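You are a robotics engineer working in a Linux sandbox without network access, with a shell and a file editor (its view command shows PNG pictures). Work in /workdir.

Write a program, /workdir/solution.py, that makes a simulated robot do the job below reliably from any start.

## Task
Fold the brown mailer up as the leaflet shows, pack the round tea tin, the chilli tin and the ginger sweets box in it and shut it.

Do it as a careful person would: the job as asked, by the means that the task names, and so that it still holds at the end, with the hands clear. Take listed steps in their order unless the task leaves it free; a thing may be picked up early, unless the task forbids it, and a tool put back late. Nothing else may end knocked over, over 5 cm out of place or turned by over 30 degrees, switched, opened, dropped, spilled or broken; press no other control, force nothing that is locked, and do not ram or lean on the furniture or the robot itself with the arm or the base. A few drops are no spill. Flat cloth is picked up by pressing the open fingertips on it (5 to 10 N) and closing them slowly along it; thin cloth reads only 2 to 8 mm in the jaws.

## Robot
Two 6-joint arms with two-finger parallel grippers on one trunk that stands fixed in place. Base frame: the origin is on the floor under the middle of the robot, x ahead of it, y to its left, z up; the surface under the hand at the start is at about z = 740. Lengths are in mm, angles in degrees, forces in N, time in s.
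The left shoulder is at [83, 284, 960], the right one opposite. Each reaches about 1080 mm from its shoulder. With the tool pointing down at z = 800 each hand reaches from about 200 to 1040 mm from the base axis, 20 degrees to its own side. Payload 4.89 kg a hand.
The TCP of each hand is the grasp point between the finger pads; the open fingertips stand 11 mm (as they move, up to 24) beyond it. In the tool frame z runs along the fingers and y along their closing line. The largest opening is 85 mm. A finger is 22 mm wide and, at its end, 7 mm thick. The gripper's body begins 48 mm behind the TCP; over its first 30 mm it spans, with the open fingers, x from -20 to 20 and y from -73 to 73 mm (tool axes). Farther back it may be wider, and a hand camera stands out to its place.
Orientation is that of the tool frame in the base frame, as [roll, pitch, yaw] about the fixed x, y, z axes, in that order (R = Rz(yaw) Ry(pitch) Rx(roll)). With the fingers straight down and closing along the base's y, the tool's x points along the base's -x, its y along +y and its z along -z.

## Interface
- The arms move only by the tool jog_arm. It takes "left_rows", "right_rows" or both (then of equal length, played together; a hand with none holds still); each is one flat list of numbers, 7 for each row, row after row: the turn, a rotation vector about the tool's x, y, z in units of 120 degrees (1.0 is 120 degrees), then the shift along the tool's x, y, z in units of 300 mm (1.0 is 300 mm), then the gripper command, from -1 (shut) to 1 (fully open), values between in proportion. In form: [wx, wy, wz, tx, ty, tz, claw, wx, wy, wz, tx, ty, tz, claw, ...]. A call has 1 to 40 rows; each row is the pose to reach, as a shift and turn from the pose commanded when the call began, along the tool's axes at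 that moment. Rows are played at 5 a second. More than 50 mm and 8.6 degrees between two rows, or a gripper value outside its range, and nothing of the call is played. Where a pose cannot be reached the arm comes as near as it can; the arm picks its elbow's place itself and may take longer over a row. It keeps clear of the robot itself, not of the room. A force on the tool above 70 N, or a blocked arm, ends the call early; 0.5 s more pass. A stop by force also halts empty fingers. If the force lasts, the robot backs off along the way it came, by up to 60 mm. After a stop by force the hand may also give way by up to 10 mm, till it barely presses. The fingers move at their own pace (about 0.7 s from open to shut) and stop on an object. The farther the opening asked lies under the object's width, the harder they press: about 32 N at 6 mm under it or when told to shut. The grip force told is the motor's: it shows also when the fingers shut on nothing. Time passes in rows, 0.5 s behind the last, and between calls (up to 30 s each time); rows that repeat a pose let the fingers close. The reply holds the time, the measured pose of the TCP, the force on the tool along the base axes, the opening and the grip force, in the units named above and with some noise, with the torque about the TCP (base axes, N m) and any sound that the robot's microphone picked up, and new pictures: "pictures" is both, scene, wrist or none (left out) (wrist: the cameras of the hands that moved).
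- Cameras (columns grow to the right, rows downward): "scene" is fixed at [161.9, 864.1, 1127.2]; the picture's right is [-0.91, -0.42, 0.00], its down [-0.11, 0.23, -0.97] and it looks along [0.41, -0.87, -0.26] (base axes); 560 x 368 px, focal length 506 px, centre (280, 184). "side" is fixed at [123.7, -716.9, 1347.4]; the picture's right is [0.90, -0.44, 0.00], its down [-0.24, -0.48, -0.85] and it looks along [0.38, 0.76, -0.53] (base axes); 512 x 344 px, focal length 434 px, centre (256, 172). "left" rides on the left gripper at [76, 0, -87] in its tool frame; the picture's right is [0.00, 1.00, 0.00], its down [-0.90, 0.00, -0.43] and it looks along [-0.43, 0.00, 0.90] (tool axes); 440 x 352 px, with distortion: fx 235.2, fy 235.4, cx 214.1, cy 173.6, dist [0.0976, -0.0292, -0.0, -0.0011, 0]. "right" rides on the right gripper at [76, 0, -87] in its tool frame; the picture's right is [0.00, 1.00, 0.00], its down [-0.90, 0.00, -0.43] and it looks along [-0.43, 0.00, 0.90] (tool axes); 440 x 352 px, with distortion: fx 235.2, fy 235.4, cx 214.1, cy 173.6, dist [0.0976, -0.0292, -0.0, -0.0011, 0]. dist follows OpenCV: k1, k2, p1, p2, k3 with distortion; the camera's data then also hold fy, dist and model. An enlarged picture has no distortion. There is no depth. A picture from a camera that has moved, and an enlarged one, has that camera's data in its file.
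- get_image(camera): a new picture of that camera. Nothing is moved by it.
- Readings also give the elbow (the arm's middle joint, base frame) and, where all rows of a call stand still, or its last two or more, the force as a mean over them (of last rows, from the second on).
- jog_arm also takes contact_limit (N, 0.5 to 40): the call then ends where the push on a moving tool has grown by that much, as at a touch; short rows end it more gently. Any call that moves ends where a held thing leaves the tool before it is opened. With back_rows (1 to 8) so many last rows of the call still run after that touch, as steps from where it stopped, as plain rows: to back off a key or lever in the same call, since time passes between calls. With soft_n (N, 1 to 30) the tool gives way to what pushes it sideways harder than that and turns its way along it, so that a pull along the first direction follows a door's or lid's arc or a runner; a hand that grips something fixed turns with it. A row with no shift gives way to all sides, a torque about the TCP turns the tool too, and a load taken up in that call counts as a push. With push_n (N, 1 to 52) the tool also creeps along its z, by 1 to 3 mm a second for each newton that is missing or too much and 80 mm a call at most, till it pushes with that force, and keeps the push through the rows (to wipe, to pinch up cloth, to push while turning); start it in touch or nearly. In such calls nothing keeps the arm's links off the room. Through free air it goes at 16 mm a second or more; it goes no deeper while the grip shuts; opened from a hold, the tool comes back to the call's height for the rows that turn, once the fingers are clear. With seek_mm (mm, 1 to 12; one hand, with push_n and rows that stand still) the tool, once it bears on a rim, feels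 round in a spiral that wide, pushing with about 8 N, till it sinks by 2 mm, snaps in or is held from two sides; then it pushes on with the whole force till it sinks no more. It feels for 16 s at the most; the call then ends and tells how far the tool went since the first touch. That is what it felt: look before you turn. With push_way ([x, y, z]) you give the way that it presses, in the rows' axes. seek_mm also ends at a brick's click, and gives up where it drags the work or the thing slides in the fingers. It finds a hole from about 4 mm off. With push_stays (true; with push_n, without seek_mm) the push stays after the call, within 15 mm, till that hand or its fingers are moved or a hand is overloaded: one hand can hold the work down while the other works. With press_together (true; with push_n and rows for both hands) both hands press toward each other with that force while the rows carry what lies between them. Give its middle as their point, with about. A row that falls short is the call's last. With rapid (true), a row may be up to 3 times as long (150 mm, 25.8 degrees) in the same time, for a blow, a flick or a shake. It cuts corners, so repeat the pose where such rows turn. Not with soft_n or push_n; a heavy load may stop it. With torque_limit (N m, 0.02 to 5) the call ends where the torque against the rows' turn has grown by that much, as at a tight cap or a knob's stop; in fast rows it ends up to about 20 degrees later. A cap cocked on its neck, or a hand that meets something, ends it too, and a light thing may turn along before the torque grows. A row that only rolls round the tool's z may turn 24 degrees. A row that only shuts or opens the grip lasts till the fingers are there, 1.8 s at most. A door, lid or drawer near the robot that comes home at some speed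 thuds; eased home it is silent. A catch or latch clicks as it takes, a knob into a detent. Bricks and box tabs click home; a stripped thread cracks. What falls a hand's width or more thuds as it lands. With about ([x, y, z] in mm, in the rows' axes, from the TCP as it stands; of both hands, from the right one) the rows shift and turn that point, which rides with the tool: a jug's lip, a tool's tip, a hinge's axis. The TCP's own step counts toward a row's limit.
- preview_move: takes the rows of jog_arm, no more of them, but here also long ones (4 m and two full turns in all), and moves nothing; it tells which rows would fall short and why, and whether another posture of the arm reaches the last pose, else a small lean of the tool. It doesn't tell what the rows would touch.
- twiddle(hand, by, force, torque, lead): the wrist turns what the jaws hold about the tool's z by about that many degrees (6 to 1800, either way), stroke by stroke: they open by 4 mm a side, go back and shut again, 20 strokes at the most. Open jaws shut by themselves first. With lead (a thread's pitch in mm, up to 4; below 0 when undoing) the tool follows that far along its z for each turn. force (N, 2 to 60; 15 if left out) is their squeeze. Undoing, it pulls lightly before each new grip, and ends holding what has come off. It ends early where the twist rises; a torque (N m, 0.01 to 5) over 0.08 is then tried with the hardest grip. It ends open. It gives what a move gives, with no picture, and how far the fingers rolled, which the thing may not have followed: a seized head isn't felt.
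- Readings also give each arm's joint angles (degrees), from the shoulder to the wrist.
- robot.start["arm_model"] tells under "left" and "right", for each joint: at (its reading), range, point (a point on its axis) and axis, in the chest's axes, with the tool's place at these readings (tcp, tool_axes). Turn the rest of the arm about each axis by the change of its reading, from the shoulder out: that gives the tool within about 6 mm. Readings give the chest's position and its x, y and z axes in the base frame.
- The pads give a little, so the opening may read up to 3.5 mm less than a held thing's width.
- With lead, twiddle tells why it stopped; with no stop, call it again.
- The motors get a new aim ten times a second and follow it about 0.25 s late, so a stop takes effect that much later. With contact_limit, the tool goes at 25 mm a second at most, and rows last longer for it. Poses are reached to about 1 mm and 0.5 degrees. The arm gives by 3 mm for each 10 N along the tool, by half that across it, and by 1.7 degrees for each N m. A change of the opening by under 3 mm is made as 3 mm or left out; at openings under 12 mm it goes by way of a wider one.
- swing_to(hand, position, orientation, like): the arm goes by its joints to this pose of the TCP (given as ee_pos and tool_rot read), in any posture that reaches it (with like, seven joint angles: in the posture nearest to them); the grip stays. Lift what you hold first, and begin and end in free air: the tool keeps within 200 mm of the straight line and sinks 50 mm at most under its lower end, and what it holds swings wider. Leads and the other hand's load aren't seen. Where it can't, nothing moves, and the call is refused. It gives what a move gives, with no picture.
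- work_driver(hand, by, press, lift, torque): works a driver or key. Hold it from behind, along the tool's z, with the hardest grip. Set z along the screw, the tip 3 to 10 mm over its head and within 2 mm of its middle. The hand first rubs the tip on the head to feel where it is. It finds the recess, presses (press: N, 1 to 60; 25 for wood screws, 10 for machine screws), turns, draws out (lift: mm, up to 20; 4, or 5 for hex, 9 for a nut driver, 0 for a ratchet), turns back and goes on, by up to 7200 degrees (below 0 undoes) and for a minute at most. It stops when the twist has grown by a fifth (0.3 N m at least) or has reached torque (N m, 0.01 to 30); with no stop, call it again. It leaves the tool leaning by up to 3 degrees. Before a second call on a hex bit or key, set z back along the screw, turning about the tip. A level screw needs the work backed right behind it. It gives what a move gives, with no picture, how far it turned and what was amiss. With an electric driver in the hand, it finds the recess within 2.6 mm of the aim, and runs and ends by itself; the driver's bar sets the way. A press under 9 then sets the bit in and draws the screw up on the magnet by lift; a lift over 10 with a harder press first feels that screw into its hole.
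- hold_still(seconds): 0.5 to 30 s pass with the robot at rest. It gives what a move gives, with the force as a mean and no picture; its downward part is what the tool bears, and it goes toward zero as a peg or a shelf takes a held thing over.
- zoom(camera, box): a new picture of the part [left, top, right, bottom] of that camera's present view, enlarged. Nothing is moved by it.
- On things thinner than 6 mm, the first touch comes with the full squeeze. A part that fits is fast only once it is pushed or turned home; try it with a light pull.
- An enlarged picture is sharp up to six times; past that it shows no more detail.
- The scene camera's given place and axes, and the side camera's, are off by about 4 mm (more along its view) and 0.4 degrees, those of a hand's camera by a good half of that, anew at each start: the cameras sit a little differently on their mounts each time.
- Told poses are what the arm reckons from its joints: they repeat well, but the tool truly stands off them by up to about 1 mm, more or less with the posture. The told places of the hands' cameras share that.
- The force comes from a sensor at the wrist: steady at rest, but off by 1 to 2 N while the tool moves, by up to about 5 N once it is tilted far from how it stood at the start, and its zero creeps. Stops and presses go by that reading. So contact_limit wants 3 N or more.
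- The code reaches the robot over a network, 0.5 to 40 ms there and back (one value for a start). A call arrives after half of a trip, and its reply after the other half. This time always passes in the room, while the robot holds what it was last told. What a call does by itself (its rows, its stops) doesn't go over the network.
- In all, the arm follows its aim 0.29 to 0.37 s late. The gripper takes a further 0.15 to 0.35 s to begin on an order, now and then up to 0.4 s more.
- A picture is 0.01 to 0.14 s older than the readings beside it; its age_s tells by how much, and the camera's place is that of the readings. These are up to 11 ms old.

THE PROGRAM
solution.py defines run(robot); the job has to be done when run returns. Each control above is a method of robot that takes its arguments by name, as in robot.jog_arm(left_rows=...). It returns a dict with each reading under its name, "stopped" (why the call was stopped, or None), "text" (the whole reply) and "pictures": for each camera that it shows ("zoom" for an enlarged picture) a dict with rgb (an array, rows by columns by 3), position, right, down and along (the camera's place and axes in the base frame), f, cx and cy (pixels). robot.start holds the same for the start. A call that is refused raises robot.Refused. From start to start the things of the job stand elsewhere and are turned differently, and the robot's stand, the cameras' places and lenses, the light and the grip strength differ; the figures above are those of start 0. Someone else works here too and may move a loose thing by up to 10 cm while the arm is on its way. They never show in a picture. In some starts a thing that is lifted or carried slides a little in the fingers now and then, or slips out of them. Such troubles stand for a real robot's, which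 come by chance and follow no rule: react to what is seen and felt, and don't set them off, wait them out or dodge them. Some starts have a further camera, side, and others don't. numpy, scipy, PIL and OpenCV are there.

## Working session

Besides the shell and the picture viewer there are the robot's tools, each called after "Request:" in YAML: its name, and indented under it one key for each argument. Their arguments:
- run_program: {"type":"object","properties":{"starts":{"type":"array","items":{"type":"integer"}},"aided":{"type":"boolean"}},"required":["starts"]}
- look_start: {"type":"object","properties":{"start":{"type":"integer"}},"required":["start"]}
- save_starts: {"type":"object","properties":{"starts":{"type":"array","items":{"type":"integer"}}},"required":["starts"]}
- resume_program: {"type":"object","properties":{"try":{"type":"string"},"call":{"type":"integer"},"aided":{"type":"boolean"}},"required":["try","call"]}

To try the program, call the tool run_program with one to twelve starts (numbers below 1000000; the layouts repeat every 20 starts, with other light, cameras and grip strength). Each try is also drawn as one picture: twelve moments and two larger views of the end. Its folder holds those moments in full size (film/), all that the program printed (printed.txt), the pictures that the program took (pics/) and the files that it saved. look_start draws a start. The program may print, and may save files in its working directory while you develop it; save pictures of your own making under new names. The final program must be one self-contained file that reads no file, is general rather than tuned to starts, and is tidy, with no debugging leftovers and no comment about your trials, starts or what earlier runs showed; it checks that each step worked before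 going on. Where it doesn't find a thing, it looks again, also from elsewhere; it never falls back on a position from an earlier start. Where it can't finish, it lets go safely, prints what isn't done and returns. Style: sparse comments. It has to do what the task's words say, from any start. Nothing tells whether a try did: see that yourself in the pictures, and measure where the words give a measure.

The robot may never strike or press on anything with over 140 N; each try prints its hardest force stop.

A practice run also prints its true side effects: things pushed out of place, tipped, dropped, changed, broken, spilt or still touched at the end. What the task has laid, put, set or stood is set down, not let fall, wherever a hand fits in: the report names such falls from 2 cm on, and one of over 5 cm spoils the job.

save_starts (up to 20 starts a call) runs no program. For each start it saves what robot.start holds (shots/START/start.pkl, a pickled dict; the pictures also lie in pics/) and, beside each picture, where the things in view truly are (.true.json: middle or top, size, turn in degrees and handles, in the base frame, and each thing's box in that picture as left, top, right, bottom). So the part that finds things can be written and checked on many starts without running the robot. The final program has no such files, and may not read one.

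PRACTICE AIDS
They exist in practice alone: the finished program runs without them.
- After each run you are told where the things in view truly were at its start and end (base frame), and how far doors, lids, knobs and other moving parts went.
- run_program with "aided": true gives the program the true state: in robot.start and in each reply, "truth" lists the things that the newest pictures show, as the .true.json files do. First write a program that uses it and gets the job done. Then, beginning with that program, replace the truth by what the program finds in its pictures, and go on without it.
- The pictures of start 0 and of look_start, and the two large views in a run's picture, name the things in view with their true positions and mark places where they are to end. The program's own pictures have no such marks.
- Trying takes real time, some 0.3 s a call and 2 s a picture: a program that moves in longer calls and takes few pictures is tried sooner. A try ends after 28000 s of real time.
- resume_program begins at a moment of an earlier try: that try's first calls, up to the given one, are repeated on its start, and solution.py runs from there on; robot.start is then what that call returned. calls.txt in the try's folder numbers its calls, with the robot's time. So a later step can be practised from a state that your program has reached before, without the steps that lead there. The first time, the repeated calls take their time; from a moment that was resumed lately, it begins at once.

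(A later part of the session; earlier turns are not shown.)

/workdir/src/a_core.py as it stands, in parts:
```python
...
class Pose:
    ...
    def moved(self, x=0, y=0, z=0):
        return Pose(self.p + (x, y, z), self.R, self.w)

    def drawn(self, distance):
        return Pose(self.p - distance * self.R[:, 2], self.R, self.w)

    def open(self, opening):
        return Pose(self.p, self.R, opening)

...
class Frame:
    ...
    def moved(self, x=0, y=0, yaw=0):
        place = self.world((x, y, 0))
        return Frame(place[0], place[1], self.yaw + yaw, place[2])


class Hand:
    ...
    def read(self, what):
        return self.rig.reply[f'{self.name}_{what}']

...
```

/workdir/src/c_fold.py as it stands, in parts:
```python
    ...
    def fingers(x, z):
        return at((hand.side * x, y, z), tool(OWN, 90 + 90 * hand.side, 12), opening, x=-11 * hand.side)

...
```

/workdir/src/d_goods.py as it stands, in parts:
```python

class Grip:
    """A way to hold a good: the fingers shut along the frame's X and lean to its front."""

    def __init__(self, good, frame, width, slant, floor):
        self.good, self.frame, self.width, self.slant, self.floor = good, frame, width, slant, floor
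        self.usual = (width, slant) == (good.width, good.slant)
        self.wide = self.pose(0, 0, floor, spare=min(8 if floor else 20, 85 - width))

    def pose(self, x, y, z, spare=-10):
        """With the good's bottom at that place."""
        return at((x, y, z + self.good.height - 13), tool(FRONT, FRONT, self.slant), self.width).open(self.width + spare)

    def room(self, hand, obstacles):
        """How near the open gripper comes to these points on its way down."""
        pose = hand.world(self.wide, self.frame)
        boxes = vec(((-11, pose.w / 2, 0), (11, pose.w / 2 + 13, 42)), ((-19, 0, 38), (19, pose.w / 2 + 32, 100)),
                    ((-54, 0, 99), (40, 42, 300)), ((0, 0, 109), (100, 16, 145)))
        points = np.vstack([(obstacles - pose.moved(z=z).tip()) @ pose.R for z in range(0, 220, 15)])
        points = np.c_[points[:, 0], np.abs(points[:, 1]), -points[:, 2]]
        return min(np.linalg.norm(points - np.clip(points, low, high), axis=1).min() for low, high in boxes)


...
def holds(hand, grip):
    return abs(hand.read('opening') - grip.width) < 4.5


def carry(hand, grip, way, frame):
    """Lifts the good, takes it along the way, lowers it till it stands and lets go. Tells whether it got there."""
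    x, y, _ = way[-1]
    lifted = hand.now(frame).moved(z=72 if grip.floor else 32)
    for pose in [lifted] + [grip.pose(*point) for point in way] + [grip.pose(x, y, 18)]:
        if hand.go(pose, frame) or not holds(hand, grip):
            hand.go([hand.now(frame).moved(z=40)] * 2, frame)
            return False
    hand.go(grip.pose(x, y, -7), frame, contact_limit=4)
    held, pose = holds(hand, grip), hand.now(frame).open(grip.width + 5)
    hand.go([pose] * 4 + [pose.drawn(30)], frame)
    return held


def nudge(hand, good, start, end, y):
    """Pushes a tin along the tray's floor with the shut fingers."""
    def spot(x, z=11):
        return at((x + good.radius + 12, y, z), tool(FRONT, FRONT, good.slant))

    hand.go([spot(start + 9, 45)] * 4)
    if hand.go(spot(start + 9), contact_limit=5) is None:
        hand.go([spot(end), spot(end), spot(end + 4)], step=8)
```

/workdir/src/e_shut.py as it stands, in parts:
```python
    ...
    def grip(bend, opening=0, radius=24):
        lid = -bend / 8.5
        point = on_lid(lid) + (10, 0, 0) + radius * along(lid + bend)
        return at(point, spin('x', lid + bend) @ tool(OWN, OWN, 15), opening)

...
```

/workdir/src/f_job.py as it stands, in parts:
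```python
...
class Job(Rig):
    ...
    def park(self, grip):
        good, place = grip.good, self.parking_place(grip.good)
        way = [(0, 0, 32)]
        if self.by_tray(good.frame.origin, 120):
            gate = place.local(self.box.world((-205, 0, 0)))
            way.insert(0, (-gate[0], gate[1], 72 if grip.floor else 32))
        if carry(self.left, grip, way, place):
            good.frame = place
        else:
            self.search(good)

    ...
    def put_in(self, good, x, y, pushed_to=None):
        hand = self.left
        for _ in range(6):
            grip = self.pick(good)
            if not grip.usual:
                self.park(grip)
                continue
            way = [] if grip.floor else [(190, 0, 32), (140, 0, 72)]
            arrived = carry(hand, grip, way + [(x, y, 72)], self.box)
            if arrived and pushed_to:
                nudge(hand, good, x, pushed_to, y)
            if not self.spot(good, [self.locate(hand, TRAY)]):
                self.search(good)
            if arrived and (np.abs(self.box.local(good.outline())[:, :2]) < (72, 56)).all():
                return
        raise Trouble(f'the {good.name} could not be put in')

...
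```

View /workdir/v/m.png

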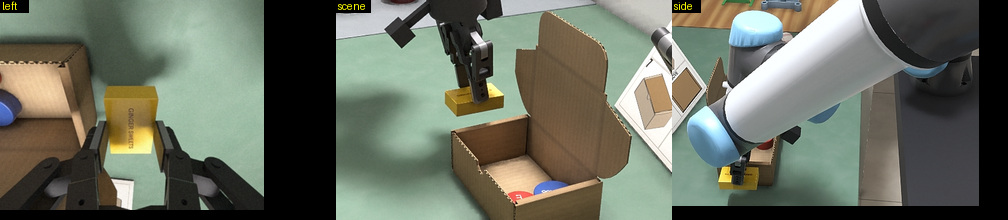

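```bash
cd /workdir; python3 - <<'EOF'
p='src/d_goods.py'; s=open(p).read()
old=s[s.index("def carry"):s.index("def nudge")]
new='''def follow(hand, grip, route, frame):
    for pose in route:
        hand.go(pose, frame)
        if not holds(hand, grip):
            return False
    return True


def carry(hand, grip, way, frame):
    """Takes the good along the way and sets it down, or back if something is under it. Tells whether it got there."""
    start, goal = hand.now(frame), grip.pose(*way[-1][:2], 0)
    route = [start.moved(z=OVER_WALL if grip.floor else OVER_TABLE)] + [grip.pose(*point) for point in way]
    blocked = follow(hand, grip, route, frame) and hand.go(goal.moved(z=18), frame, contact_limit=12) == 'touch'
    if blocked:
        follow(hand, grip, route[::-1], frame)
    if not holds(hand, grip):
        hand.go([hand.now(frame).moved(z=40)] * 2, frame)
        return False
    hand.go((start if blocked else goal).moved(z=-7), frame, contact_limit=4)
    held, pose = holds(hand, grip), hand.now(frame).open(grip.width + 5)
    hand.go([pose] * 4 + [pose.drawn(30)], frame)
    return held and not blocked


'''
s=s.replace(old,new)
s=s.replace('''

class Grip:''','''

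# Carrying heights; they leave room for a good that sinks in the fingers.
OVER_TABLE, OVER_WALL = 32, 92


class Grip:''',1)
open(p,'w').write(s)
p='src/f_job.py'; s=open(p).read()
s=s.replace("way = [(0, 0, 32)]","way = [(0, 0, OVER_TABLE)]").replace("72 if grip.floor else 32))","OVER_WALL if grip.floor else OVER_TABLE))")
s=s.replace("[(190, 0, 32), (140, 0, 72)]","[(190, 0, OVER_TABLE), (140, 0, OVER_WALL)]").replace("way + [(x, y, 72)]","way + [(x, y, OVER_WALL)]")
open(p,'w').write(s)
EOF
head -8 src/d_goods.py; grep -n "OVER_" src/f_job.py; ./B real
```

```text
# Carrying heights; they leave room for a good that sinks in the fingers.
OVER_TABLE, OVER_WALL = 32, 92


class Grip:
    """A way to hold a good: the fingers shut along the frame's X and lean to its front."""
136:        way = [(0, 0, OVER_TABLE)]
139:            way.insert(0, (-gate[0], gate[1], OVER_WALL if grip.floor else OVER_TABLE))
246:            way = [] if grip.floor else [(190, 0, OVER_TABLE), (140, 0, OVER_WALL)]
247:            arrived = carry(hand, grip, way + [(x, y, OVER_WALL)], self.box)
```

Request:
run_program:
  starts: [200,210,211,212,213,214,215,216,217,218,219]

```text
start 200: the program ran to its end; ended at 516 s after 193 calls; force stops 0; side effects: none; picture: runs/091_start200/film.png
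truly, at the start (base frame, mm): brown mailer middle [385.0, -141.0, 741.0], turned -62.0 degrees; round tea tin middle [375.0, 140.0, 751.0], turned -87.0 degrees; brown mailer inside top [388.0, -139.0, 743.0], turned -62.0 degrees; chilli tin middle [497.0, 220.0, 752.0], turned 73.0 degrees; ginger sweets box middle [599.0, 159.0, 750.0], turned -26.0 degrees; mailer leaflet middle [784.0, -208.0, 873.0], turned -99.0 degrees; brown mailer left lid wing middle [485.0, 24.0, 741.0], turned to 0.0 degrees (shut 90.0, open 0.0); brown mailer tuck flap middle [600.0, -27.0, 741.0], turned to -0.0 degrees (shut 90.0, open 0.0); brown mailer right lid wing middle [578.0, -150.0, 741.0], turned to 0.0 degrees (shut 90.0, open 0.0); brown mailer right back ear middle [509.0, -199.0, 741.0], turned to 0.0 degrees (shut 90.0, open 0.0); brown mailer lid middle [531.0, -64.0, 741.0], turned to -0.0 degrees (shut 90.0, open 0.0); brown mailer left back ear middle [406.0, -7.0, 741.0], turned to 0.0 degrees (shut 90.0, open 0.0); brown mailer right inner wall middle [471.0, -303.0, 741.0], turned to 0.0 degrees (shut 90.0, open 0.0); brown mailer right wall top middle [456.0, -275.0, 741.0], turned to 0.0 degrees (shut 90.0, open 0.0); brown mailer right outer wall middle [440.0, -246.0, 741.0], turned to -0.0 degrees (shut 90.0, open 0.0); brown mailer back wall middle [459.0, -102.0, 741.0], turned to -0.0 degrees (shut 90.0, open 0.0)
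truly, at the end (base frame, mm): brown mailer middle [487.0, -146.0, 741.0], turned -87.0 degrees; round tea tin middle [410.0, 189.0, 751.0], turned -87.0 degrees; brown mailer inside top [491.0, -146.0, 743.0], turned -87.0 degrees; chilli tin middle [497.0, 220.0, 752.0], turned 73.0 degrees; ginger sweets box middle [641.0, 230.0, 750.0], turned 0.0 degrees; brown mailer left lid wing middle [544.0, -45.0, 853.0], turned to 0.5 degrees (shut 90.0, open 0.0); brown mailer right lid wing middle [554.0, -241.0, 853.0], turned to 0.0 degrees (shut 90.0, open 0.0); brown mailer tuck flap middle [556.0, -143.0, 931.0], turned to 0.1 degrees (shut 90.0, open 0.0); brown mailer right inner wall middle [496.0, -325.0, 758.0], turned to 3.4 degrees (shut 90.0, open 0.0); brown mailer left inner wall middle [478.0, 37.0, 742.0], turned to 0.6 degrees (shut 90.0, open 0.0); brown mailer left wall top middle [479.0, 5.0, 742.0], turned to -0.6 degrees (shut 90.0, open 0.0); brown mailer left front ear middle [451.0, -64.0, 771.0], turned to 91.4 degrees (shut 90.0, open 0.0); brown mailer left back ear middle [515.0, -59.0, 771.0], turned to 88.7 degrees (shut 90.0, open 0.0); brown mailer lid middle [549.0, -143.0, 853.0], turned to -0.8 degrees (shut 90.0, open 0.0); brown mailer right wall top middle [495.0, -296.0, 743.0], turned to 25.0 degrees (shut 90.0, open 0.0); brown mailer right front ear middle [459.0, -231.0, 771.0], turned to 94.1 degrees (shut 90.0, open 0.0)
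truly, parts that move: brown mailer left lid wing turns from 90 (shut) to 0 (open) degrees: 0 at the start, 0 to 0.8 on the way, 0.5 at the end; brown mailer tuck flap turns from 90 (shut) to 0 (open) degrees: -0 at the start, -0 to 0.1 on the way, 0.1 at the end; brown mailer right lid wing turns from 90 (shut) to 0 (open) degrees: 0 at the start, 0 to 0.1 on the way, 0 at the end; brown mailer right back ear turns from 90 (shut) to 0 (open) degrees: 0 at the start, -9 to 148.3 on the way, 88.4 at the end; brown mailer lid turns from 90 (shut) to 0 (open) degrees: -0 at the start, -0.8 to 1.8 on the way, -0.8 at the end; brown mailer left back ear turns from 90 (shut) to 0 (open) degrees: 0 at the start, -21.1 to 149 on the way, 88.7 at the end; brown mailer right inner wall turns from 90 (shut) to 0 (open) degrees: 0 at the start, -2.6 to 15.2 on the way, 3.4 at the end; brown mailer right wall top turns from 90 (shut) to 0 (open) degrees: 0 at the start, 0 to 55.1 on the way, 25 at the end
Stopped: the right wall could not be lifted. Not done: roll sides, pack, fold lid, shut

start 210: the program ran to its end; ended at 819 s after 286 calls; force stops 0; side effects: none; picture: runs/091_start210/film.png
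truly, at the start (base frame, mm): brown mailer middle [319.0, -157.0, 741.0], turned -82.0 degrees; round tea tin middle [325.0, 192.0, 751.0], turned -173.0 degrees; brown mailer inside top [323.0, -157.0, 743.0], turned -82.0 degrees; chilli tin middle [411.0, 164.0, 752.0], turned -22.0 degrees; ginger sweets box middle [530.0, 64.0, 750.0], turned 86.0 degrees; brown mailer right lid wing middle [496.0, -233.0, 741.0], turned to 0.0 degrees (shut 90.0, open 0.0); brown mailer right back ear middle [414.0, -254.0, 741.0], turned to 0.0 degrees (shut 90.0, open 0.0); brown mailer tuck flap middle [560.0, -125.0, 741.0], turned to -0.0 degrees (shut 90.0, open 0.0); brown mailer lid middle [483.0, -135.0, 741.0], turned to -0.0 degrees (shut 90.0, open 0.0); mailer leaflet middle [757.0, -123.0, 873.0], turned -95.0 degrees; brown mailer right inner wall middle [343.0, -339.0, 741.0], turned to 0.0 degrees (shut 90.0, open 0.0); brown mailer right wall top middle [339.0, -307.0, 741.0], turned to 0.0 degrees (shut 90.0, open 0.0); brown mailer back wall middle [402.0, -146.0, 741.0], turned to -0.0 degrees (shut 90.0, open 0.0); brown mailer right outer wall middle [334.0, -274.0, 741.0], turned to -0.0 degrees (shut 90.0, open 0.0); brown mailer left lid wing middle [470.0, -37.0, 741.0], turned to 0.0 degrees (shut 90.0, open 0.0); tea towel middle [444.0, -579.0, 760.0], its own corners [[447.0, -574.0, 741.0], [365.0, -477.0, 744.0], [507.0, -537.0, 741.0], [431.0, -738.0, 741.0]], 27% lying open
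truly, at the end (base frame, mm): brown mailer middle [475.0, -138.0, 741.0], turned -90.0 degrees; round tea tin middle [496.0, -178.0, 754.0], turned -171.0 degrees; brown mailer inside top [479.0, -138.0, 743.0], turned -90.0 degrees; chilli tin middle [448.0, -180.0, 755.0], turned -23.0 degrees; ginger sweets box middle [474.0, -116.0, 753.0], turned 0.0 degrees; brown mailer left wall top middle [475.0, -53.0, 801.0], turned to 88.9 degrees (shut 90.0, open 0.0); brown mailer right wall top middle [475.0, -223.0, 801.0], turned to 87.2 degrees (shut 90.0, open 0.0); brown mailer left outer wall middle [475.0, -50.0, 771.0], turned to 89.5 degrees (shut 90.0, open 0.0); brown mailer right outer wall middle [475.0, -227.0, 771.0], turned to 89.5 degrees (shut 90.0, open 0.0); brown mailer left lid wing middle [475.0, -62.0, 778.0], turned to 93.3 degrees (shut 90.0, open 0.0); brown mailer left front ear middle [444.0, -53.0, 770.0], turned to 89.5 degrees (shut 90.0, open 0.0); brown mailer left inner wall middle [475.0, -57.0, 772.0], turned to 90.4 degrees (shut 90.0, open 0.0); brown mailer right front ear middle [444.0, -223.0, 770.0], turned to 89.5 degrees (shut 90.0, open 0.0); brown mailer right lid wing middle [475.0, -213.0, 778.0], turned to 94.9 degrees (shut 90.0, open 0.0); brown mailer right inner wall middle [475.0, -219.0, 772.0], turned to 92.1 degrees (shut 90.0, open 0.0); brown mailer left back ear middle [505.0, -53.0, 769.0], turned to 89.5 degrees (shut 90.0, open 0.0)
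truly, parts that move: brown mailer right lid wing turns from 90 (shut) to 0 (open) degrees: 0 at the start, 0 to 160.2 on the way, 94.9 at the end; brown mailer right back ear turns from 90 (shut) to 0 (open) degrees: 0 at the start, -9 to 146.6 on the way, 89.8 at the end; brown mailer tuck flap turns from 90 (shut) to 0 (open) degrees: -0 at the start, -0.1 to 109.7 on the way, 89.5 at the end; brown mailer lid turns from 90 (shut) to 0 (open) degrees: -0 at the start, -1.8 to 90.1 on the way, 90.1 at the end; brown mailer right inner wall turns from 90 (shut) to 0 (open) degrees: 0 at the start, 0 to 109.5 on the way, 92.1 at the end; brown mailer right wall top turns from 90 (shut) to 0 (open) degrees: 0 at the start, 0 to 95.8 on the way, 87.2 at the end; brown mailer back wall turns from 90 (shut) to 0 (open) degrees: -0 at the start, -0 to 145.2 on the way, 91.1 at the end; brown mailer right outer wall turns from 90 (shut) to 0 (open) degrees: -0 at the start, -0.2 to 90.4 on the way, 89.5 at the end
The mailer is folded, packed and shut.

start 211: the program ran to its end; ended at 809 s after 283 calls; force stops 0; side effects: none; picture: runs/091_start211/film.png
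truly, at the start (base frame, mm): brown mailer middle [483.0, -194.0, 741.0], turned -64.0 degrees; round tea tin middle [479.0, 43.0, 751.0], turned -56.0 degrees; brown mailer inside top [487.0, -192.0, 743.0], turned -64.0 degrees; chilli tin middle [608.0, 106.0, 752.0], turned -32.0 degrees; ginger sweets box middle [723.0, 47.0, 750.0], turned 6.0 degrees; brown mailer right inner wall middle [562.0, -359.0, 741.0], turned to 0.0 degrees (shut 90.0, open 0.0); mailer leaflet middle [904.0, -240.0, 873.0], turned -97.0 degrees; brown mailer right wall top middle [548.0, -330.0, 741.0], turned to 0.0 degrees (shut 90.0, open 0.0); brown mailer right back ear middle [604.0, -256.0, 741.0], turned to 0.0 degrees (shut 90.0, open 0.0); brown mailer right lid wing middle [675.0, -211.0, 741.0], turned to 0.0 degrees (shut 90.0, open 0.0); brown mailer right outer wall middle [534.0, -300.0, 741.0], turned to -0.0 degrees (shut 90.0, open 0.0); tea towel middle [594.0, -629.0, 760.0], its own corners [[597.0, -624.0, 741.0], [514.0, -527.0, 744.0], [657.0, -587.0, 741.0], [581.0, -789.0, 741.0]], 27% lying open; brown mailer right front ear middle [456.0, -327.0, 741.0], turned to -0.0 degrees (shut 90.0, open 0.0); brown mailer back wall middle [558.0, -158.0, 741.0], turned to -0.0 degrees (shut 90.0, open 0.0); brown mailer lid middle [632.0, -122.0, 741.0], turned to -0.0 degrees (shut 90.0, open 0.0); brown mailer tuck flap middle [703.0, -89.0, 741.0], turned to -0.0 degrees (shut 90.0, open 0.0)
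truly, at the end (base frame, mm): brown mailer middle [482.0, -137.0, 741.0], turned -90.0 degrees; round tea tin middle [501.0, -177.0, 754.0], turned -59.0 degrees; brown mailer inside top [486.0, -137.0, 743.0], turned -90.0 degrees; chilli tin middle [455.0, -179.0, 755.0], turned -32.0 degrees; ginger sweets box middle [482.0, -115.0, 753.0], turned 0.0 degrees; brown mailer left wall top middle [482.0, -52.0, 801.0], turned to 89.5 degrees (shut 90.0, open 0.0); brown mailer right wall top middle [483.0, -222.0, 801.0], turned to 87.8 degrees (shut 90.0, open 0.0); brown mailer left outer wall middle [482.0, -49.0, 771.0], turned to 89.5 degrees (shut 90.0, open 0.0); brown mailer right outer wall middle [483.0, -226.0, 771.0], turned to 89.5 degrees (shut 90.0, open 0.0); brown mailer left lid wing middle [483.0, -62.0, 778.0], turned to 93.5 degrees (shut 90.0, open 0.0); brown mailer left front ear middle [452.0, -52.0, 770.0], turned to 89.5 degrees (shut 90.0, open 0.0); brown mailer left inner wall middle [482.0, -56.0, 772.0], turned to 89.8 degrees (shut 90.0, open 0.0); brown mailer right lid wing middle [483.0, -213.0, 778.0], turned to 92.7 degrees (shut 90.0, open 0.0); brown mailer right front ear middle [452.0, -222.0, 770.0], turned to 89.6 degrees (shut 90.0, open 0.0); brown mailer right inner wall middle [483.0, -219.0, 772.0], turned to 91.5 degrees (shut 90.0, open 0.0); brown mailer left back ear middle [512.0, -52.0, 769.0], turned to 89.5 degrees (shut 90.0, open 0.0)
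truly, parts that move: brown mailer right inner wall turns from 90 (shut) to 0 (open) degrees: 0 at the start, -0.1 to 109.1 on the way, 91.5 at the end; brown mailer right wall top turns from 90 (shut) to 0 (open) degrees: 0 at the start, 0 to 98.8 on the way, 87.8 at the end; brown mailer right back ear turns from 90 (shut) to 0 (open) degrees: 0 at the start, -8 to 151.2 on the way, 90 at the end; brown mailer right lid wing turns from 90 (shut) to 0 (open) degrees: 0 at the start, 0 to 156.6 on the way, 92.7 at the end; brown mailer right outer wall turns from 90 (shut) to 0 (open) degrees: -0 at the start, -0.1 to 90.4 on the way, 89.5 at the end; brown mailer right front ear turns from 90 (shut) to 0 (open) degrees: -0 at the start, -22.7 to 153.1 on the way, 89.6 at the end; brown mailer back wall turns from 90 (shut) to 0 (open) degrees: -0 at the start, -0.1 to 144.7 on the way, 91.1 at the end; brown mailer lid turns from 90 (shut) to 0 (open) degrees: -0 at the start, -1.5 to 90.1 on the way, 90.1 at the end
The mailer is folded, packed and shut.

start 212: the program ran to its end; ended at 838 s after 308 calls; force stops 0; side effects: none; picture: runs/091_start212/film.png
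truly, at the start (base frame, mm): brown mailer middle [403.0, -298.0, 741.0], turned -102.0 degrees; round tea tin middle [422.0, 50.0, 751.0], turned -44.0 degrees; brown mailer inside top [407.0, -298.0, 743.0], turned -102.0 degrees; chilli tin middle [530.0, 24.0, 752.0], turned 159.0 degrees; ginger sweets box middle [623.0, -64.0, 750.0], turned 116.0 degrees; brown mailer right lid wing middle [544.0, -429.0, 741.0], turned to 0.0 degrees (shut 90.0, open 0.0); brown mailer tuck flap middle [641.0, -349.0, 741.0], turned to -0.0 degrees (shut 90.0, open 0.0); brown mailer lid middle [565.0, -333.0, 741.0], turned to -0.0 degrees (shut 90.0, open 0.0); brown mailer right back ear middle [460.0, -421.0, 741.0], turned to 0.0 degrees (shut 90.0, open 0.0); mailer leaflet middle [826.0, -398.0, 873.0], turned -88.0 degrees; brown mailer back wall middle [485.0, -315.0, 741.0], turned to -0.0 degrees (shut 90.0, open 0.0); brown mailer right outer wall middle [378.0, -413.0, 741.0], turned to -0.0 degrees (shut 90.0, open 0.0); brown mailer right wall top middle [371.0, -445.0, 741.0], turned to 0.0 degrees (shut 90.0, open 0.0); brown mailer right inner wall middle [364.0, -477.0, 741.0], turned to 0.0 degrees (shut 90.0, open 0.0); brown mailer left lid wing middle [586.0, -236.0, 741.0], turned to 0.0 degrees (shut 90.0, open 0.0); brown mailer left back ear middle [506.0, -209.0, 741.0], turned to 0.0 degrees (shut 90.0, open 0.0)
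truly, at the end (base frame, mm): brown mailer middle [481.0, -139.0, 741.0], turned -90.0 degrees; round tea tin middle [506.0, -179.0, 754.0], turned -44.0 degrees; brown mailer inside top [485.0, -139.0, 743.0], turned -90.0 degrees; chilli tin middle [455.0, -180.0, 755.0], turned 153.0 degrees; ginger sweets box middle [479.0, -116.0, 753.0], turned 180.0 degrees; brown mailer left wall top middle [482.0, -54.0, 801.0], turned to 87.2 degrees (shut 90.0, open 0.0); brown mailer right wall top middle [481.0, -225.0, 801.0], turned to 87.7 degrees (shut 90.0, open 0.0); brown mailer left outer wall middle [482.0, -51.0, 771.0], turned to 89.5 degrees (shut 90.0, open 0.0); brown mailer right outer wall middle [481.0, -228.0, 771.0], turned to 89.5 degrees (shut 90.0, open 0.0); brown mailer left front ear middle [451.0, -54.0, 770.0], turned to 89.5 degrees (shut 90.0, open 0.0); brown mailer left lid wing middle [482.0, -65.0, 778.0], turned to 95.6 degrees (shut 90.0, open 0.0); brown mailer right lid wing middle [481.0, -214.0, 778.0], turned to 95.4 degrees (shut 90.0, open 0.0); brown mailer right front ear middle [450.0, -224.0, 770.0], turned to 89.5 degrees (shut 90.0, open 0.0); brown mailer left inner wall middle [481.0, -58.0, 772.0], turned to 92.1 degrees (shut 90.0, open 0.0); brown mailer right inner wall middle [481.0, -221.0, 772.0], turned to 91.6 degrees (shut 90.0, open 0.0); brown mailer right back ear middle [510.0, -225.0, 769.0], turned to 89.5 degrees (shut 90.0, open 0.0)
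truly, parts that move: brown mailer right lid wing turns from 90 (shut) to 0 (open) degrees: 0 at the start, 0 to 160.8 on the way, 95.4 at the end; brown mailer tuck flap turns from 90 (shut) to 0 (open) degrees: -0 at the start, -0 to 110 on the way, 89.9 at the end; brown mailer lid turns from 90 (shut) to 0 (open) degrees: -0 at the start, -1.6 to 89.6 on the way, 89.6 at the end; brown mailer right back ear turns from 90 (shut) to 0 (open) degrees: 0 at the start, -8.5 to 150.5 on the way, 89.5 at the end; brown mailer back wall turns from 90 (shut) to 0 (open) degrees: -0 at the start, -0.1 to 144.9 on the way, 91.1 at the end; brown mailer right outer wall turns from 90 (shut) to 0 (open) degrees: -0 at the start, -0.1 to 90.4 on the way, 89.5 at the end; brown mailer right wall top turns from 90 (shut) to 0 (open) degrees: 0 at the start, 0 to 98.5 on the way, 87.7 at the end; brown mailer right inner wall turns from 90 (shut) to 0 (open) degrees: 0 at the start, 0 to 109.5 on the way, 91.6 at the end
The mailer is folded, packed and shut.

start 213: the program ran to its end; ended at 803 s after 279 calls; force stops 0; side effects: none; picture: runs/091_start213/film.png
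truly, at the start (base frame, mm): brown mailer middle [376.0, -200.0, 741.0], turned -89.0 degrees; round tea tin middle [404.0, 88.0, 751.0], turned -116.0 degrees; brown mailer inside top [380.0, -200.0, 743.0], turned -89.0 degrees; chilli tin middle [437.0, 187.0, 752.0], turned -86.0 degrees; ginger sweets box middle [561.0, 76.0, 750.0], turned 78.0 degrees; brown mailer right lid wing middle [544.0, -295.0, 741.0], turned to 0.0 degrees (shut 90.0, open 0.0); mailer leaflet middle [835.0, -177.0, 873.0], turned -91.0 degrees; brown mailer tuck flap middle [620.0, -195.0, 741.0], turned to -0.0 degrees (shut 90.0, open 0.0); brown mailer lid middle [542.0, -196.0, 741.0], turned to -0.0 degrees (shut 90.0, open 0.0); brown mailer right back ear middle [461.0, -307.0, 741.0], turned to 0.0 degrees (shut 90.0, open 0.0); brown mailer back wall middle [460.0, -198.0, 741.0], turned to -0.0 degrees (shut 90.0, open 0.0); brown mailer left lid wing middle [540.0, -98.0, 741.0], turned to 0.0 degrees (shut 90.0, open 0.0); brown mailer right outer wall middle [379.0, -318.0, 741.0], turned to -0.0 degrees (shut 90.0, open 0.0); brown mailer right wall top middle [379.0, -350.0, 741.0], turned to 0.0 degrees (shut 90.0, open 0.0); brown mailer right inner wall middle [380.0, -383.0, 741.0], turned to 0.0 degrees (shut 90.0, open 0.0); brown mailer left back ear middle [456.0, -89.0, 741.0], turned to 0.0 degrees (shut 90.0, open 0.0)
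truly, at the end (base frame, mm): brown mailer middle [481.0, -140.0, 741.0], turned -90.0 degrees; round tea tin middle [502.0, -179.0, 754.0], turned -117.0 degrees; brown mailer inside top [485.0, -140.0, 743.0], turned -90.0 degrees; chilli tin middle [457.0, -181.0, 755.0], turned -83.0 degrees; ginger sweets box middle [480.0, -117.0, 753.0], turned 0.0 degrees; brown mailer left wall top middle [481.0, -54.0, 801.0], turned to 85.6 degrees (shut 90.0, open 0.0); brown mailer right wall top middle [480.0, -225.0, 801.0], turned to 89.2 degrees (shut 90.0, open 0.0); brown mailer left outer wall middle [481.0, -51.0, 771.0], turned to 89.5 degrees (shut 90.0, open 0.0); brown mailer right outer wall middle [480.0, -228.0, 771.0], turned to 89.5 degrees (shut 90.0, open 0.0); brown mailer left front ear middle [451.0, -54.0, 770.0], turned to 89.5 degrees (shut 90.0, open 0.0); brown mailer left inner wall middle [481.0, -58.0, 772.0], turned to 93.7 degrees (shut 90.0, open 0.0); brown mailer left lid wing middle [482.0, -64.0, 777.0], turned to 95.1 degrees (shut 90.0, open 0.0); brown mailer right front ear middle [450.0, -224.0, 770.0], turned to 89.5 degrees (shut 90.0, open 0.0); brown mailer right inner wall middle [481.0, -221.0, 772.0], turned to 90.1 degrees (shut 90.0, open 0.0); brown mailer right lid wing middle [481.0, -215.0, 777.0], turned to 94.5 degrees (shut 90.0, open 0.0); brown mailer left back ear middle [511.0, -55.0, 769.0], turned to 89.5 degrees (shut 90.0, open 0.0)
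truly, parts that move: brown mailer right lid wing turns from 90 (shut) to 0 (open) degrees: 0 at the start, 0 to 159.6 on the way, 94.5 at the end; brown mailer tuck flap turns from 90 (shut) to 0 (open) degrees: -0 at the start, -0 to 108.7 on the way, 88.6 at the end; brown mailer lid turns from 90 (shut) to 0 (open) degrees: -0 at the start, -1.5 to 91 on the way, 91 at the end; brown mailer right back ear turns from 90 (shut) to 0 (open) degrees: 0 at the start, -8.6 to 148.2 on the way, 89.8 at the end; brown mailer back wall turns from 90 (shut) to 0 (open) degrees: -0 at the start, -0.1 to 145.1 on the way, 91.1 at the end; brown mailer left lid wing turns from 90 (shut) to 0 (open) degrees: 0 at the start, 0 to 161.4 on the way, 95.1 at the end; brown mailer right outer wall turns from 90 (shut) to 0 (open) degrees: -0 at the start, -0.2 to 90.4 on the way, 89.5 at the end; brown mailer right wall top turns from 90 (shut) to 0 (open) degrees: 0 at the start, 0 to 98.9 on the way, 89.2 at the end
The mailer is folded, packed and shut.

start 214: the program ran to its end; ended at 809 s after 290 calls; force stops 0; side effects: none; picture: runs/091_start214/film.png
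truly, at the start (base frame, mm): brown mailer middle [385.0, -303.0, 741.0], turned -76.0 degrees; round tea tin middle [401.0, -33.0, 751.0], turned -84.0 degrees; brown mailer inside top [389.0, -302.0, 743.0], turned -76.0 degrees; chilli tin middle [486.0, 104.0, 752.0], turned -35.0 degrees; ginger sweets box middle [550.0, 13.0, 750.0], turned -147.0 degrees; brown mailer right back ear middle [491.0, -388.0, 741.0], turned to 0.0 degrees (shut 90.0, open 0.0); brown mailer back wall middle [466.0, -283.0, 741.0], turned to -0.0 degrees (shut 90.0, open 0.0); brown mailer right lid wing middle [570.0, -358.0, 741.0], turned to 0.0 degrees (shut 90.0, open 0.0); brown mailer lid middle [545.0, -262.0, 741.0], turned to -0.0 degrees (shut 90.0, open 0.0); brown mailer right outer wall middle [414.0, -418.0, 741.0], turned to -0.0 degrees (shut 90.0, open 0.0); brown mailer right wall top middle [422.0, -449.0, 741.0], turned to 0.0 degrees (shut 90.0, open 0.0); brown mailer right inner wall middle [430.0, -481.0, 741.0], turned to 0.0 degrees (shut 90.0, open 0.0); brown mailer tuck flap middle [621.0, -243.0, 741.0], turned to -0.0 degrees (shut 90.0, open 0.0); brown mailer left back ear middle [437.0, -178.0, 741.0], turned to 0.0 degrees (shut 90.0, open 0.0); brown mailer right front ear middle [332.0, -429.0, 741.0], turned to -0.0 degrees (shut 90.0, open 0.0); brown mailer left lid wing middle [521.0, -167.0, 741.0], turned to 0.0 degrees (shut 90.0, open 0.0)
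truly, at the end (base frame, mm): brown mailer middle [482.0, -139.0, 741.0], turned -90.0 degrees; round tea tin middle [504.0, -179.0, 754.0], turned -80.0 degrees; brown mailer inside top [486.0, -139.0, 743.0], turned -90.0 degrees; chilli tin middle [458.0, -181.0, 755.0], turned -34.0 degrees; ginger sweets box middle [480.0, -117.0, 753.0], turned -180.0 degrees; brown mailer left wall top middle [482.0, -54.0, 801.0], turned to 88.2 degrees (shut 90.0, open 0.0); brown mailer right wall top middle [481.0, -224.0, 801.0], turned to 87.2 degrees (shut 90.0, open 0.0); brown mailer left outer wall middle [482.0, -51.0, 771.0], turned to 89.5 degrees (shut 90.0, open 0.0); brown mailer right outer wall middle [481.0, -228.0, 771.0], turned to 89.5 degrees (shut 90.0, open 0.0); brown mailer left lid wing middle [482.0, -64.0, 778.0], turned to 93.9 degrees (shut 90.0, open 0.0); brown mailer left front ear middle [451.0, -54.0, 770.0], turned to 89.5 degrees (shut 90.0, open 0.0); brown mailer left inner wall middle [482.0, -58.0, 772.0], turned to 91.1 degrees (shut 90.0, open 0.0); brown mailer right lid wing middle [482.0, -215.0, 778.0], turned to 93.4 degrees (shut 90.0, open 0.0); brown mailer right front ear middle [451.0, -224.0, 770.0], turned to 89.5 degrees (shut 90.0, open 0.0); brown mailer right inner wall middle [481.0, -221.0, 772.0], turned to 92.1 degrees (shut 90.0, open 0.0); brown mailer left back ear middle [512.0, -54.0, 769.0], turned to 89.5 degrees (shut 90.0, open 0.0)
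truly, parts that move: brown mailer right back ear turns from 90 (shut) to 0 (open) degrees: 0 at the start, -9.8 to 150.5 on the way, 90 at the end; brown mailer back wall turns from 90 (shut) to 0 (open) degrees: -0 at the start, -0.1 to 145.7 on the way, 90.9 at the end; brown mailer right lid wing turns from 90 (shut) to 0 (open) degrees: 0 at the start, 0 to 157.7 on the way, 93.4 at the end; brown mailer lid turns from 90 (shut) to 0 (open) degrees: -0 at the start, -1.7 to 90.2 on the way, 90.2 at the end; brown mailer right outer wall turns from 90 (shut) to 0 (open) degrees: -0 at the start, -0.1 to 90.4 on the way, 89.5 at the end; brown mailer right wall top turns from 90 (shut) to 0 (open) degrees: 0 at the start, 0 to 98.7 on the way, 87.2 at the end; brown mailer right inner wall turns from 90 (shut) to 0 (open) degrees: 0 at the start, 0 to 108.8 on the way, 92.1 at the end; brown mailer tuck flap turns from 90 (shut) to 0 (open) degrees: -0 at the start, -0.2 to 112.2 on the way, 89.4 at the end
The mailer is folded, packed and shut.

start 215: the program ran to its end; ended at 907 s after 341 calls; force stops 0; side effects: none; picture: runs/091_start215/film.png
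truly, at the start (base frame, mm): brown mailer middle [317.0, -225.0, 741.0], turned -82.0 degrees; round tea tin middle [337.0, 92.0, 751.0], turned -54.0 degrees; brown mailer inside top [321.0, -225.0, 743.0], turned -82.0 degrees; chilli tin middle [462.0, 131.0, 752.0], turned 132.0 degrees; ginger sweets box middle [520.0, 27.0, 750.0], turned -44.0 degrees; mailer leaflet middle [736.0, -210.0, 873.0], turned -80.0 degrees; brown mailer right lid wing middle [495.0, -299.0, 741.0], turned to 0.0 degrees (shut 90.0, open 0.0); brown mailer left lid wing middle [467.0, -104.0, 741.0], turned to 0.0 degrees (shut 90.0, open 0.0); tea towel middle [444.0, -679.0, 760.0], its own corners [[447.0, -674.0, 741.0], [364.0, -577.0, 744.0], [507.0, -637.0, 741.0], [431.0, -839.0, 741.0]], 27% lying open; brown mailer right back ear middle [413.0, -321.0, 741.0], turned to 0.0 degrees (shut 90.0, open 0.0); brown mailer tuck flap middle [558.0, -190.0, 741.0], turned to -0.0 degrees (shut 90.0, open 0.0); brown mailer right inner wall middle [343.0, -406.0, 741.0], turned to 0.0 degrees (shut 90.0, open 0.0); brown mailer left back ear middle [382.0, -106.0, 741.0], turned to 0.0 degrees (shut 90.0, open 0.0); brown mailer right wall top middle [338.0, -374.0, 741.0], turned to 0.0 degrees (shut 90.0, open 0.0); brown mailer lid middle [480.0, -201.0, 741.0], turned to -0.0 degrees (shut 90.0, open 0.0)
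truly, at the end (base frame, mm): brown mailer middle [473.0, -140.0, 741.0], turned -90.0 degrees; round tea tin middle [494.0, -180.0, 754.0], turned -56.0 degrees; brown mailer inside top [477.0, -140.0, 743.0], turned -90.0 degrees; chilli tin middle [448.0, -181.0, 755.0], turned 131.0 degrees; ginger sweets box middle [474.0, -117.0, 753.0], turned 0.0 degrees; brown mailer right wall top middle [472.0, -226.0, 801.0], turned to 88.2 degrees (shut 90.0, open 0.0); brown mailer left wall top middle [473.0, -55.0, 801.0], turned to 89.8 degrees (shut 90.0, open 0.0); brown mailer right outer wall middle [472.0, -229.0, 771.0], turned to 89.5 degrees (shut 90.0, open 0.0); brown mailer left outer wall middle [473.0, -52.0, 771.0], turned to 89.5 degrees (shut 90.0, open 0.0); brown mailer right lid wing middle [473.0, -217.0, 778.0], turned to 91.4 degrees (shut 90.0, open 0.0); brown mailer right front ear middle [442.0, -225.0, 770.0], turned to 89.6 degrees (shut 90.0, open 0.0); brown mailer left lid wing middle [474.0, -65.0, 778.0], turned to 93.6 degrees (shut 90.0, open 0.0); brown mailer left front ear middle [443.0, -55.0, 770.0], turned to 89.5 degrees (shut 90.0, open 0.0); brown mailer right inner wall middle [473.0, -222.0, 772.0], turned to 91.1 degrees (shut 90.0, open 0.0); brown mailer left inner wall middle [473.0, -59.0, 772.0], turned to 89.5 degrees (shut 90.0, open 0.0); brown mailer right back ear middle [502.0, -226.0, 769.0], turned to 89.5 degrees (shut 90.0, open 0.0)
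truly, parts that move: brown mailer right lid wing turns from 90 (shut) to 0 (open) degrees: 0 at the start, 0 to 155.1 on the way, 91.4 at the end; brown mailer left lid wing turns from 90 (shut) to 0 (open) degrees: 0 at the start, 0 to 157.4 on the way, 93.6 at the end; brown mailer right back ear turns from 90 (shut) to 0 (open) degrees: 0 at the start, -8.5 to 149 on the way, 89.5 at the end; brown mailer tuck flap turns from 90 (shut) to 0 (open) degrees: -0 at the start, -0 to 108.3 on the way, 89.4 at the end; brown mailer right inner wall turns from 90 (shut) to 0 (open) degrees: 0 at the start, -0.1 to 109.2 on the way, 91.1 at the end; brown mailer left back ear turns from 90 (shut) to 0 (open) degrees: 0 at the start, -20 to 149.5 on the way, 89.5 at the end; brown mailer right wall top turns from 90 (shut) to 0 (open) degrees: 0 at the start, 0 to 98.1 on the way, 88.2 at the end; brown mailer lid turns from 90 (shut) to 0 (open) degrees: -0 at the start, -1.5 to 90.2 on the way, 90.2 at the end
The mailer is folded, packed and shut.

start 216: the program ran to its end; ended at 850 s after 301 calls; force stops 0; side effects: none; picture: runs/091_start216/film.png
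truly, at the start (base frame, mm): brown mailer middle [359.0, -289.0, 741.0], turned -71.0 degrees; round tea tin middle [299.0, -29.0, 751.0], turned 169.0 degrees; brown mailer inside top [362.0, -288.0, 743.0], turned -71.0 degrees; chilli tin middle [398.0, 8.0, 752.0], turned -73.0 degrees; ginger sweets box middle [502.0, -30.0, 750.0], turned 119.0 degrees; brown mailer right inner wall middle [417.0, -463.0, 741.0], turned to 0.0 degrees (shut 90.0, open 0.0); brown mailer right back ear middle [471.0, -366.0, 741.0], turned to 0.0 degrees (shut 90.0, open 0.0); brown mailer left lid wing middle [485.0, -143.0, 741.0], turned to 0.0 degrees (shut 90.0, open 0.0); brown mailer right wall top middle [407.0, -432.0, 741.0], turned to 0.0 degrees (shut 90.0, open 0.0); brown mailer right lid wing middle [547.0, -330.0, 741.0], turned to 0.0 degrees (shut 90.0, open 0.0); brown mailer right outer wall middle [396.0, -401.0, 741.0], turned to -0.0 degrees (shut 90.0, open 0.0); brown mailer tuck flap middle [590.0, -212.0, 741.0], turned to -0.0 degrees (shut 90.0, open 0.0); brown mailer left back ear middle [402.0, -160.0, 741.0], turned to 0.0 degrees (shut 90.0, open 0.0); tea towel middle [444.0, -729.0, 760.0], its own corners [[447.0, -724.0, 741.0], [365.0, -627.0, 744.0], [507.0, -687.0, 741.0], [431.0, -888.0, 741.0]], 27% lying open; brown mailer lid middle [516.0, -237.0, 741.0], turned to -0.0 degrees (shut 90.0, open 0.0); mailer leaflet middle [750.0, -261.0, 873.0], turned -96.0 degrees
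truly, at the end (base frame, mm): brown mailer middle [472.0, -139.0, 741.0], turned -90.0 degrees; round tea tin middle [496.0, -178.0, 754.0], turned 172.0 degrees; brown mailer inside top [476.0, -139.0, 743.0], turned -90.0 degrees; chilli tin middle [450.0, -180.0, 755.0], turned -72.0 degrees; ginger sweets box middle [471.0, -116.0, 753.0], turned -179.0 degrees; brown mailer left wall top middle [472.0, -54.0, 801.0], turned to 88.4 degrees (shut 90.0, open 0.0); brown mailer right wall top middle [472.0, -225.0, 801.0], turned to 86.9 degrees (shut 90.0, open 0.0); brown mailer left outer wall middle [472.0, -51.0, 771.0], turned to 89.5 degrees (shut 90.0, open 0.0); brown mailer right outer wall middle [472.0, -228.0, 771.0], turned to 89.5 degrees (shut 90.0, open 0.0); brown mailer left lid wing middle [472.0, -64.0, 778.0], turned to 94.1 degrees (shut 90.0, open 0.0); brown mailer left front ear middle [442.0, -54.0, 770.0], turned to 89.5 degrees (shut 90.0, open 0.0); brown mailer left inner wall middle [472.0, -58.0, 772.0], turned to 90.9 degrees (shut 90.0, open 0.0); brown mailer right lid wing middle [473.0, -214.0, 778.0], turned to 95.3 degrees (shut 90.0, open 0.0); brown mailer right inner wall middle [472.0, -221.0, 772.0], turned to 92.4 degrees (shut 90.0, open 0.0); brown mailer left back ear middle [502.0, -54.0, 769.0], turned to 89.5 degrees (shut 90.0, open 0.0); brown mailer right back ear middle [502.0, -224.0, 769.0], turned to 89.5 degrees (shut 90.0, open 0.0)
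truly, parts that move: brown mailer right inner wall turns from 90 (shut) to 0 (open) degrees: 0 at the start, -0.1 to 109 on the way, 92.4 at the end; brown mailer right back ear turns from 90 (shut) to 0 (open) degrees: 0 at the start, -7.2 to 150.5 on the way, 89.5 at the end; brown mailer left lid wing turns from 90 (shut) to 0 (open) degrees: 0 at the start, 0 to 158.4 on the way, 94.1 at the end; brown mailer right wall top turns from 90 (shut) to 0 (open) degrees: 0 at the start, 0 to 98.4 on the way, 86.9 at the end; brown mailer right lid wing turns from 90 (shut) to 0 (open) degrees: 0 at the start, 0 to 160.4 on the way, 95.3 at the end; brown mailer right outer wall turns from 90 (shut) to 0 (open) degrees: -0 at the start, -0.1 to 90.4 on the way, 89.5 at the end; brown mailer tuck flap turns from 90 (shut) to 0 (open) degrees: -0 at the start, -0.1 to 108 on the way, 90.1 at the end; brown mailer left back ear turns from 90 (shut) to 0 (open) degrees: 0 at the start, -18.3 to 148.9 on the way, 89.5 at the end
The mailer is folded, packed and shut.

start 217: the program ran to its end; ended at 798 s after 281 calls; force stops 0; side effects: none; picture: runs/091_start217/film.png
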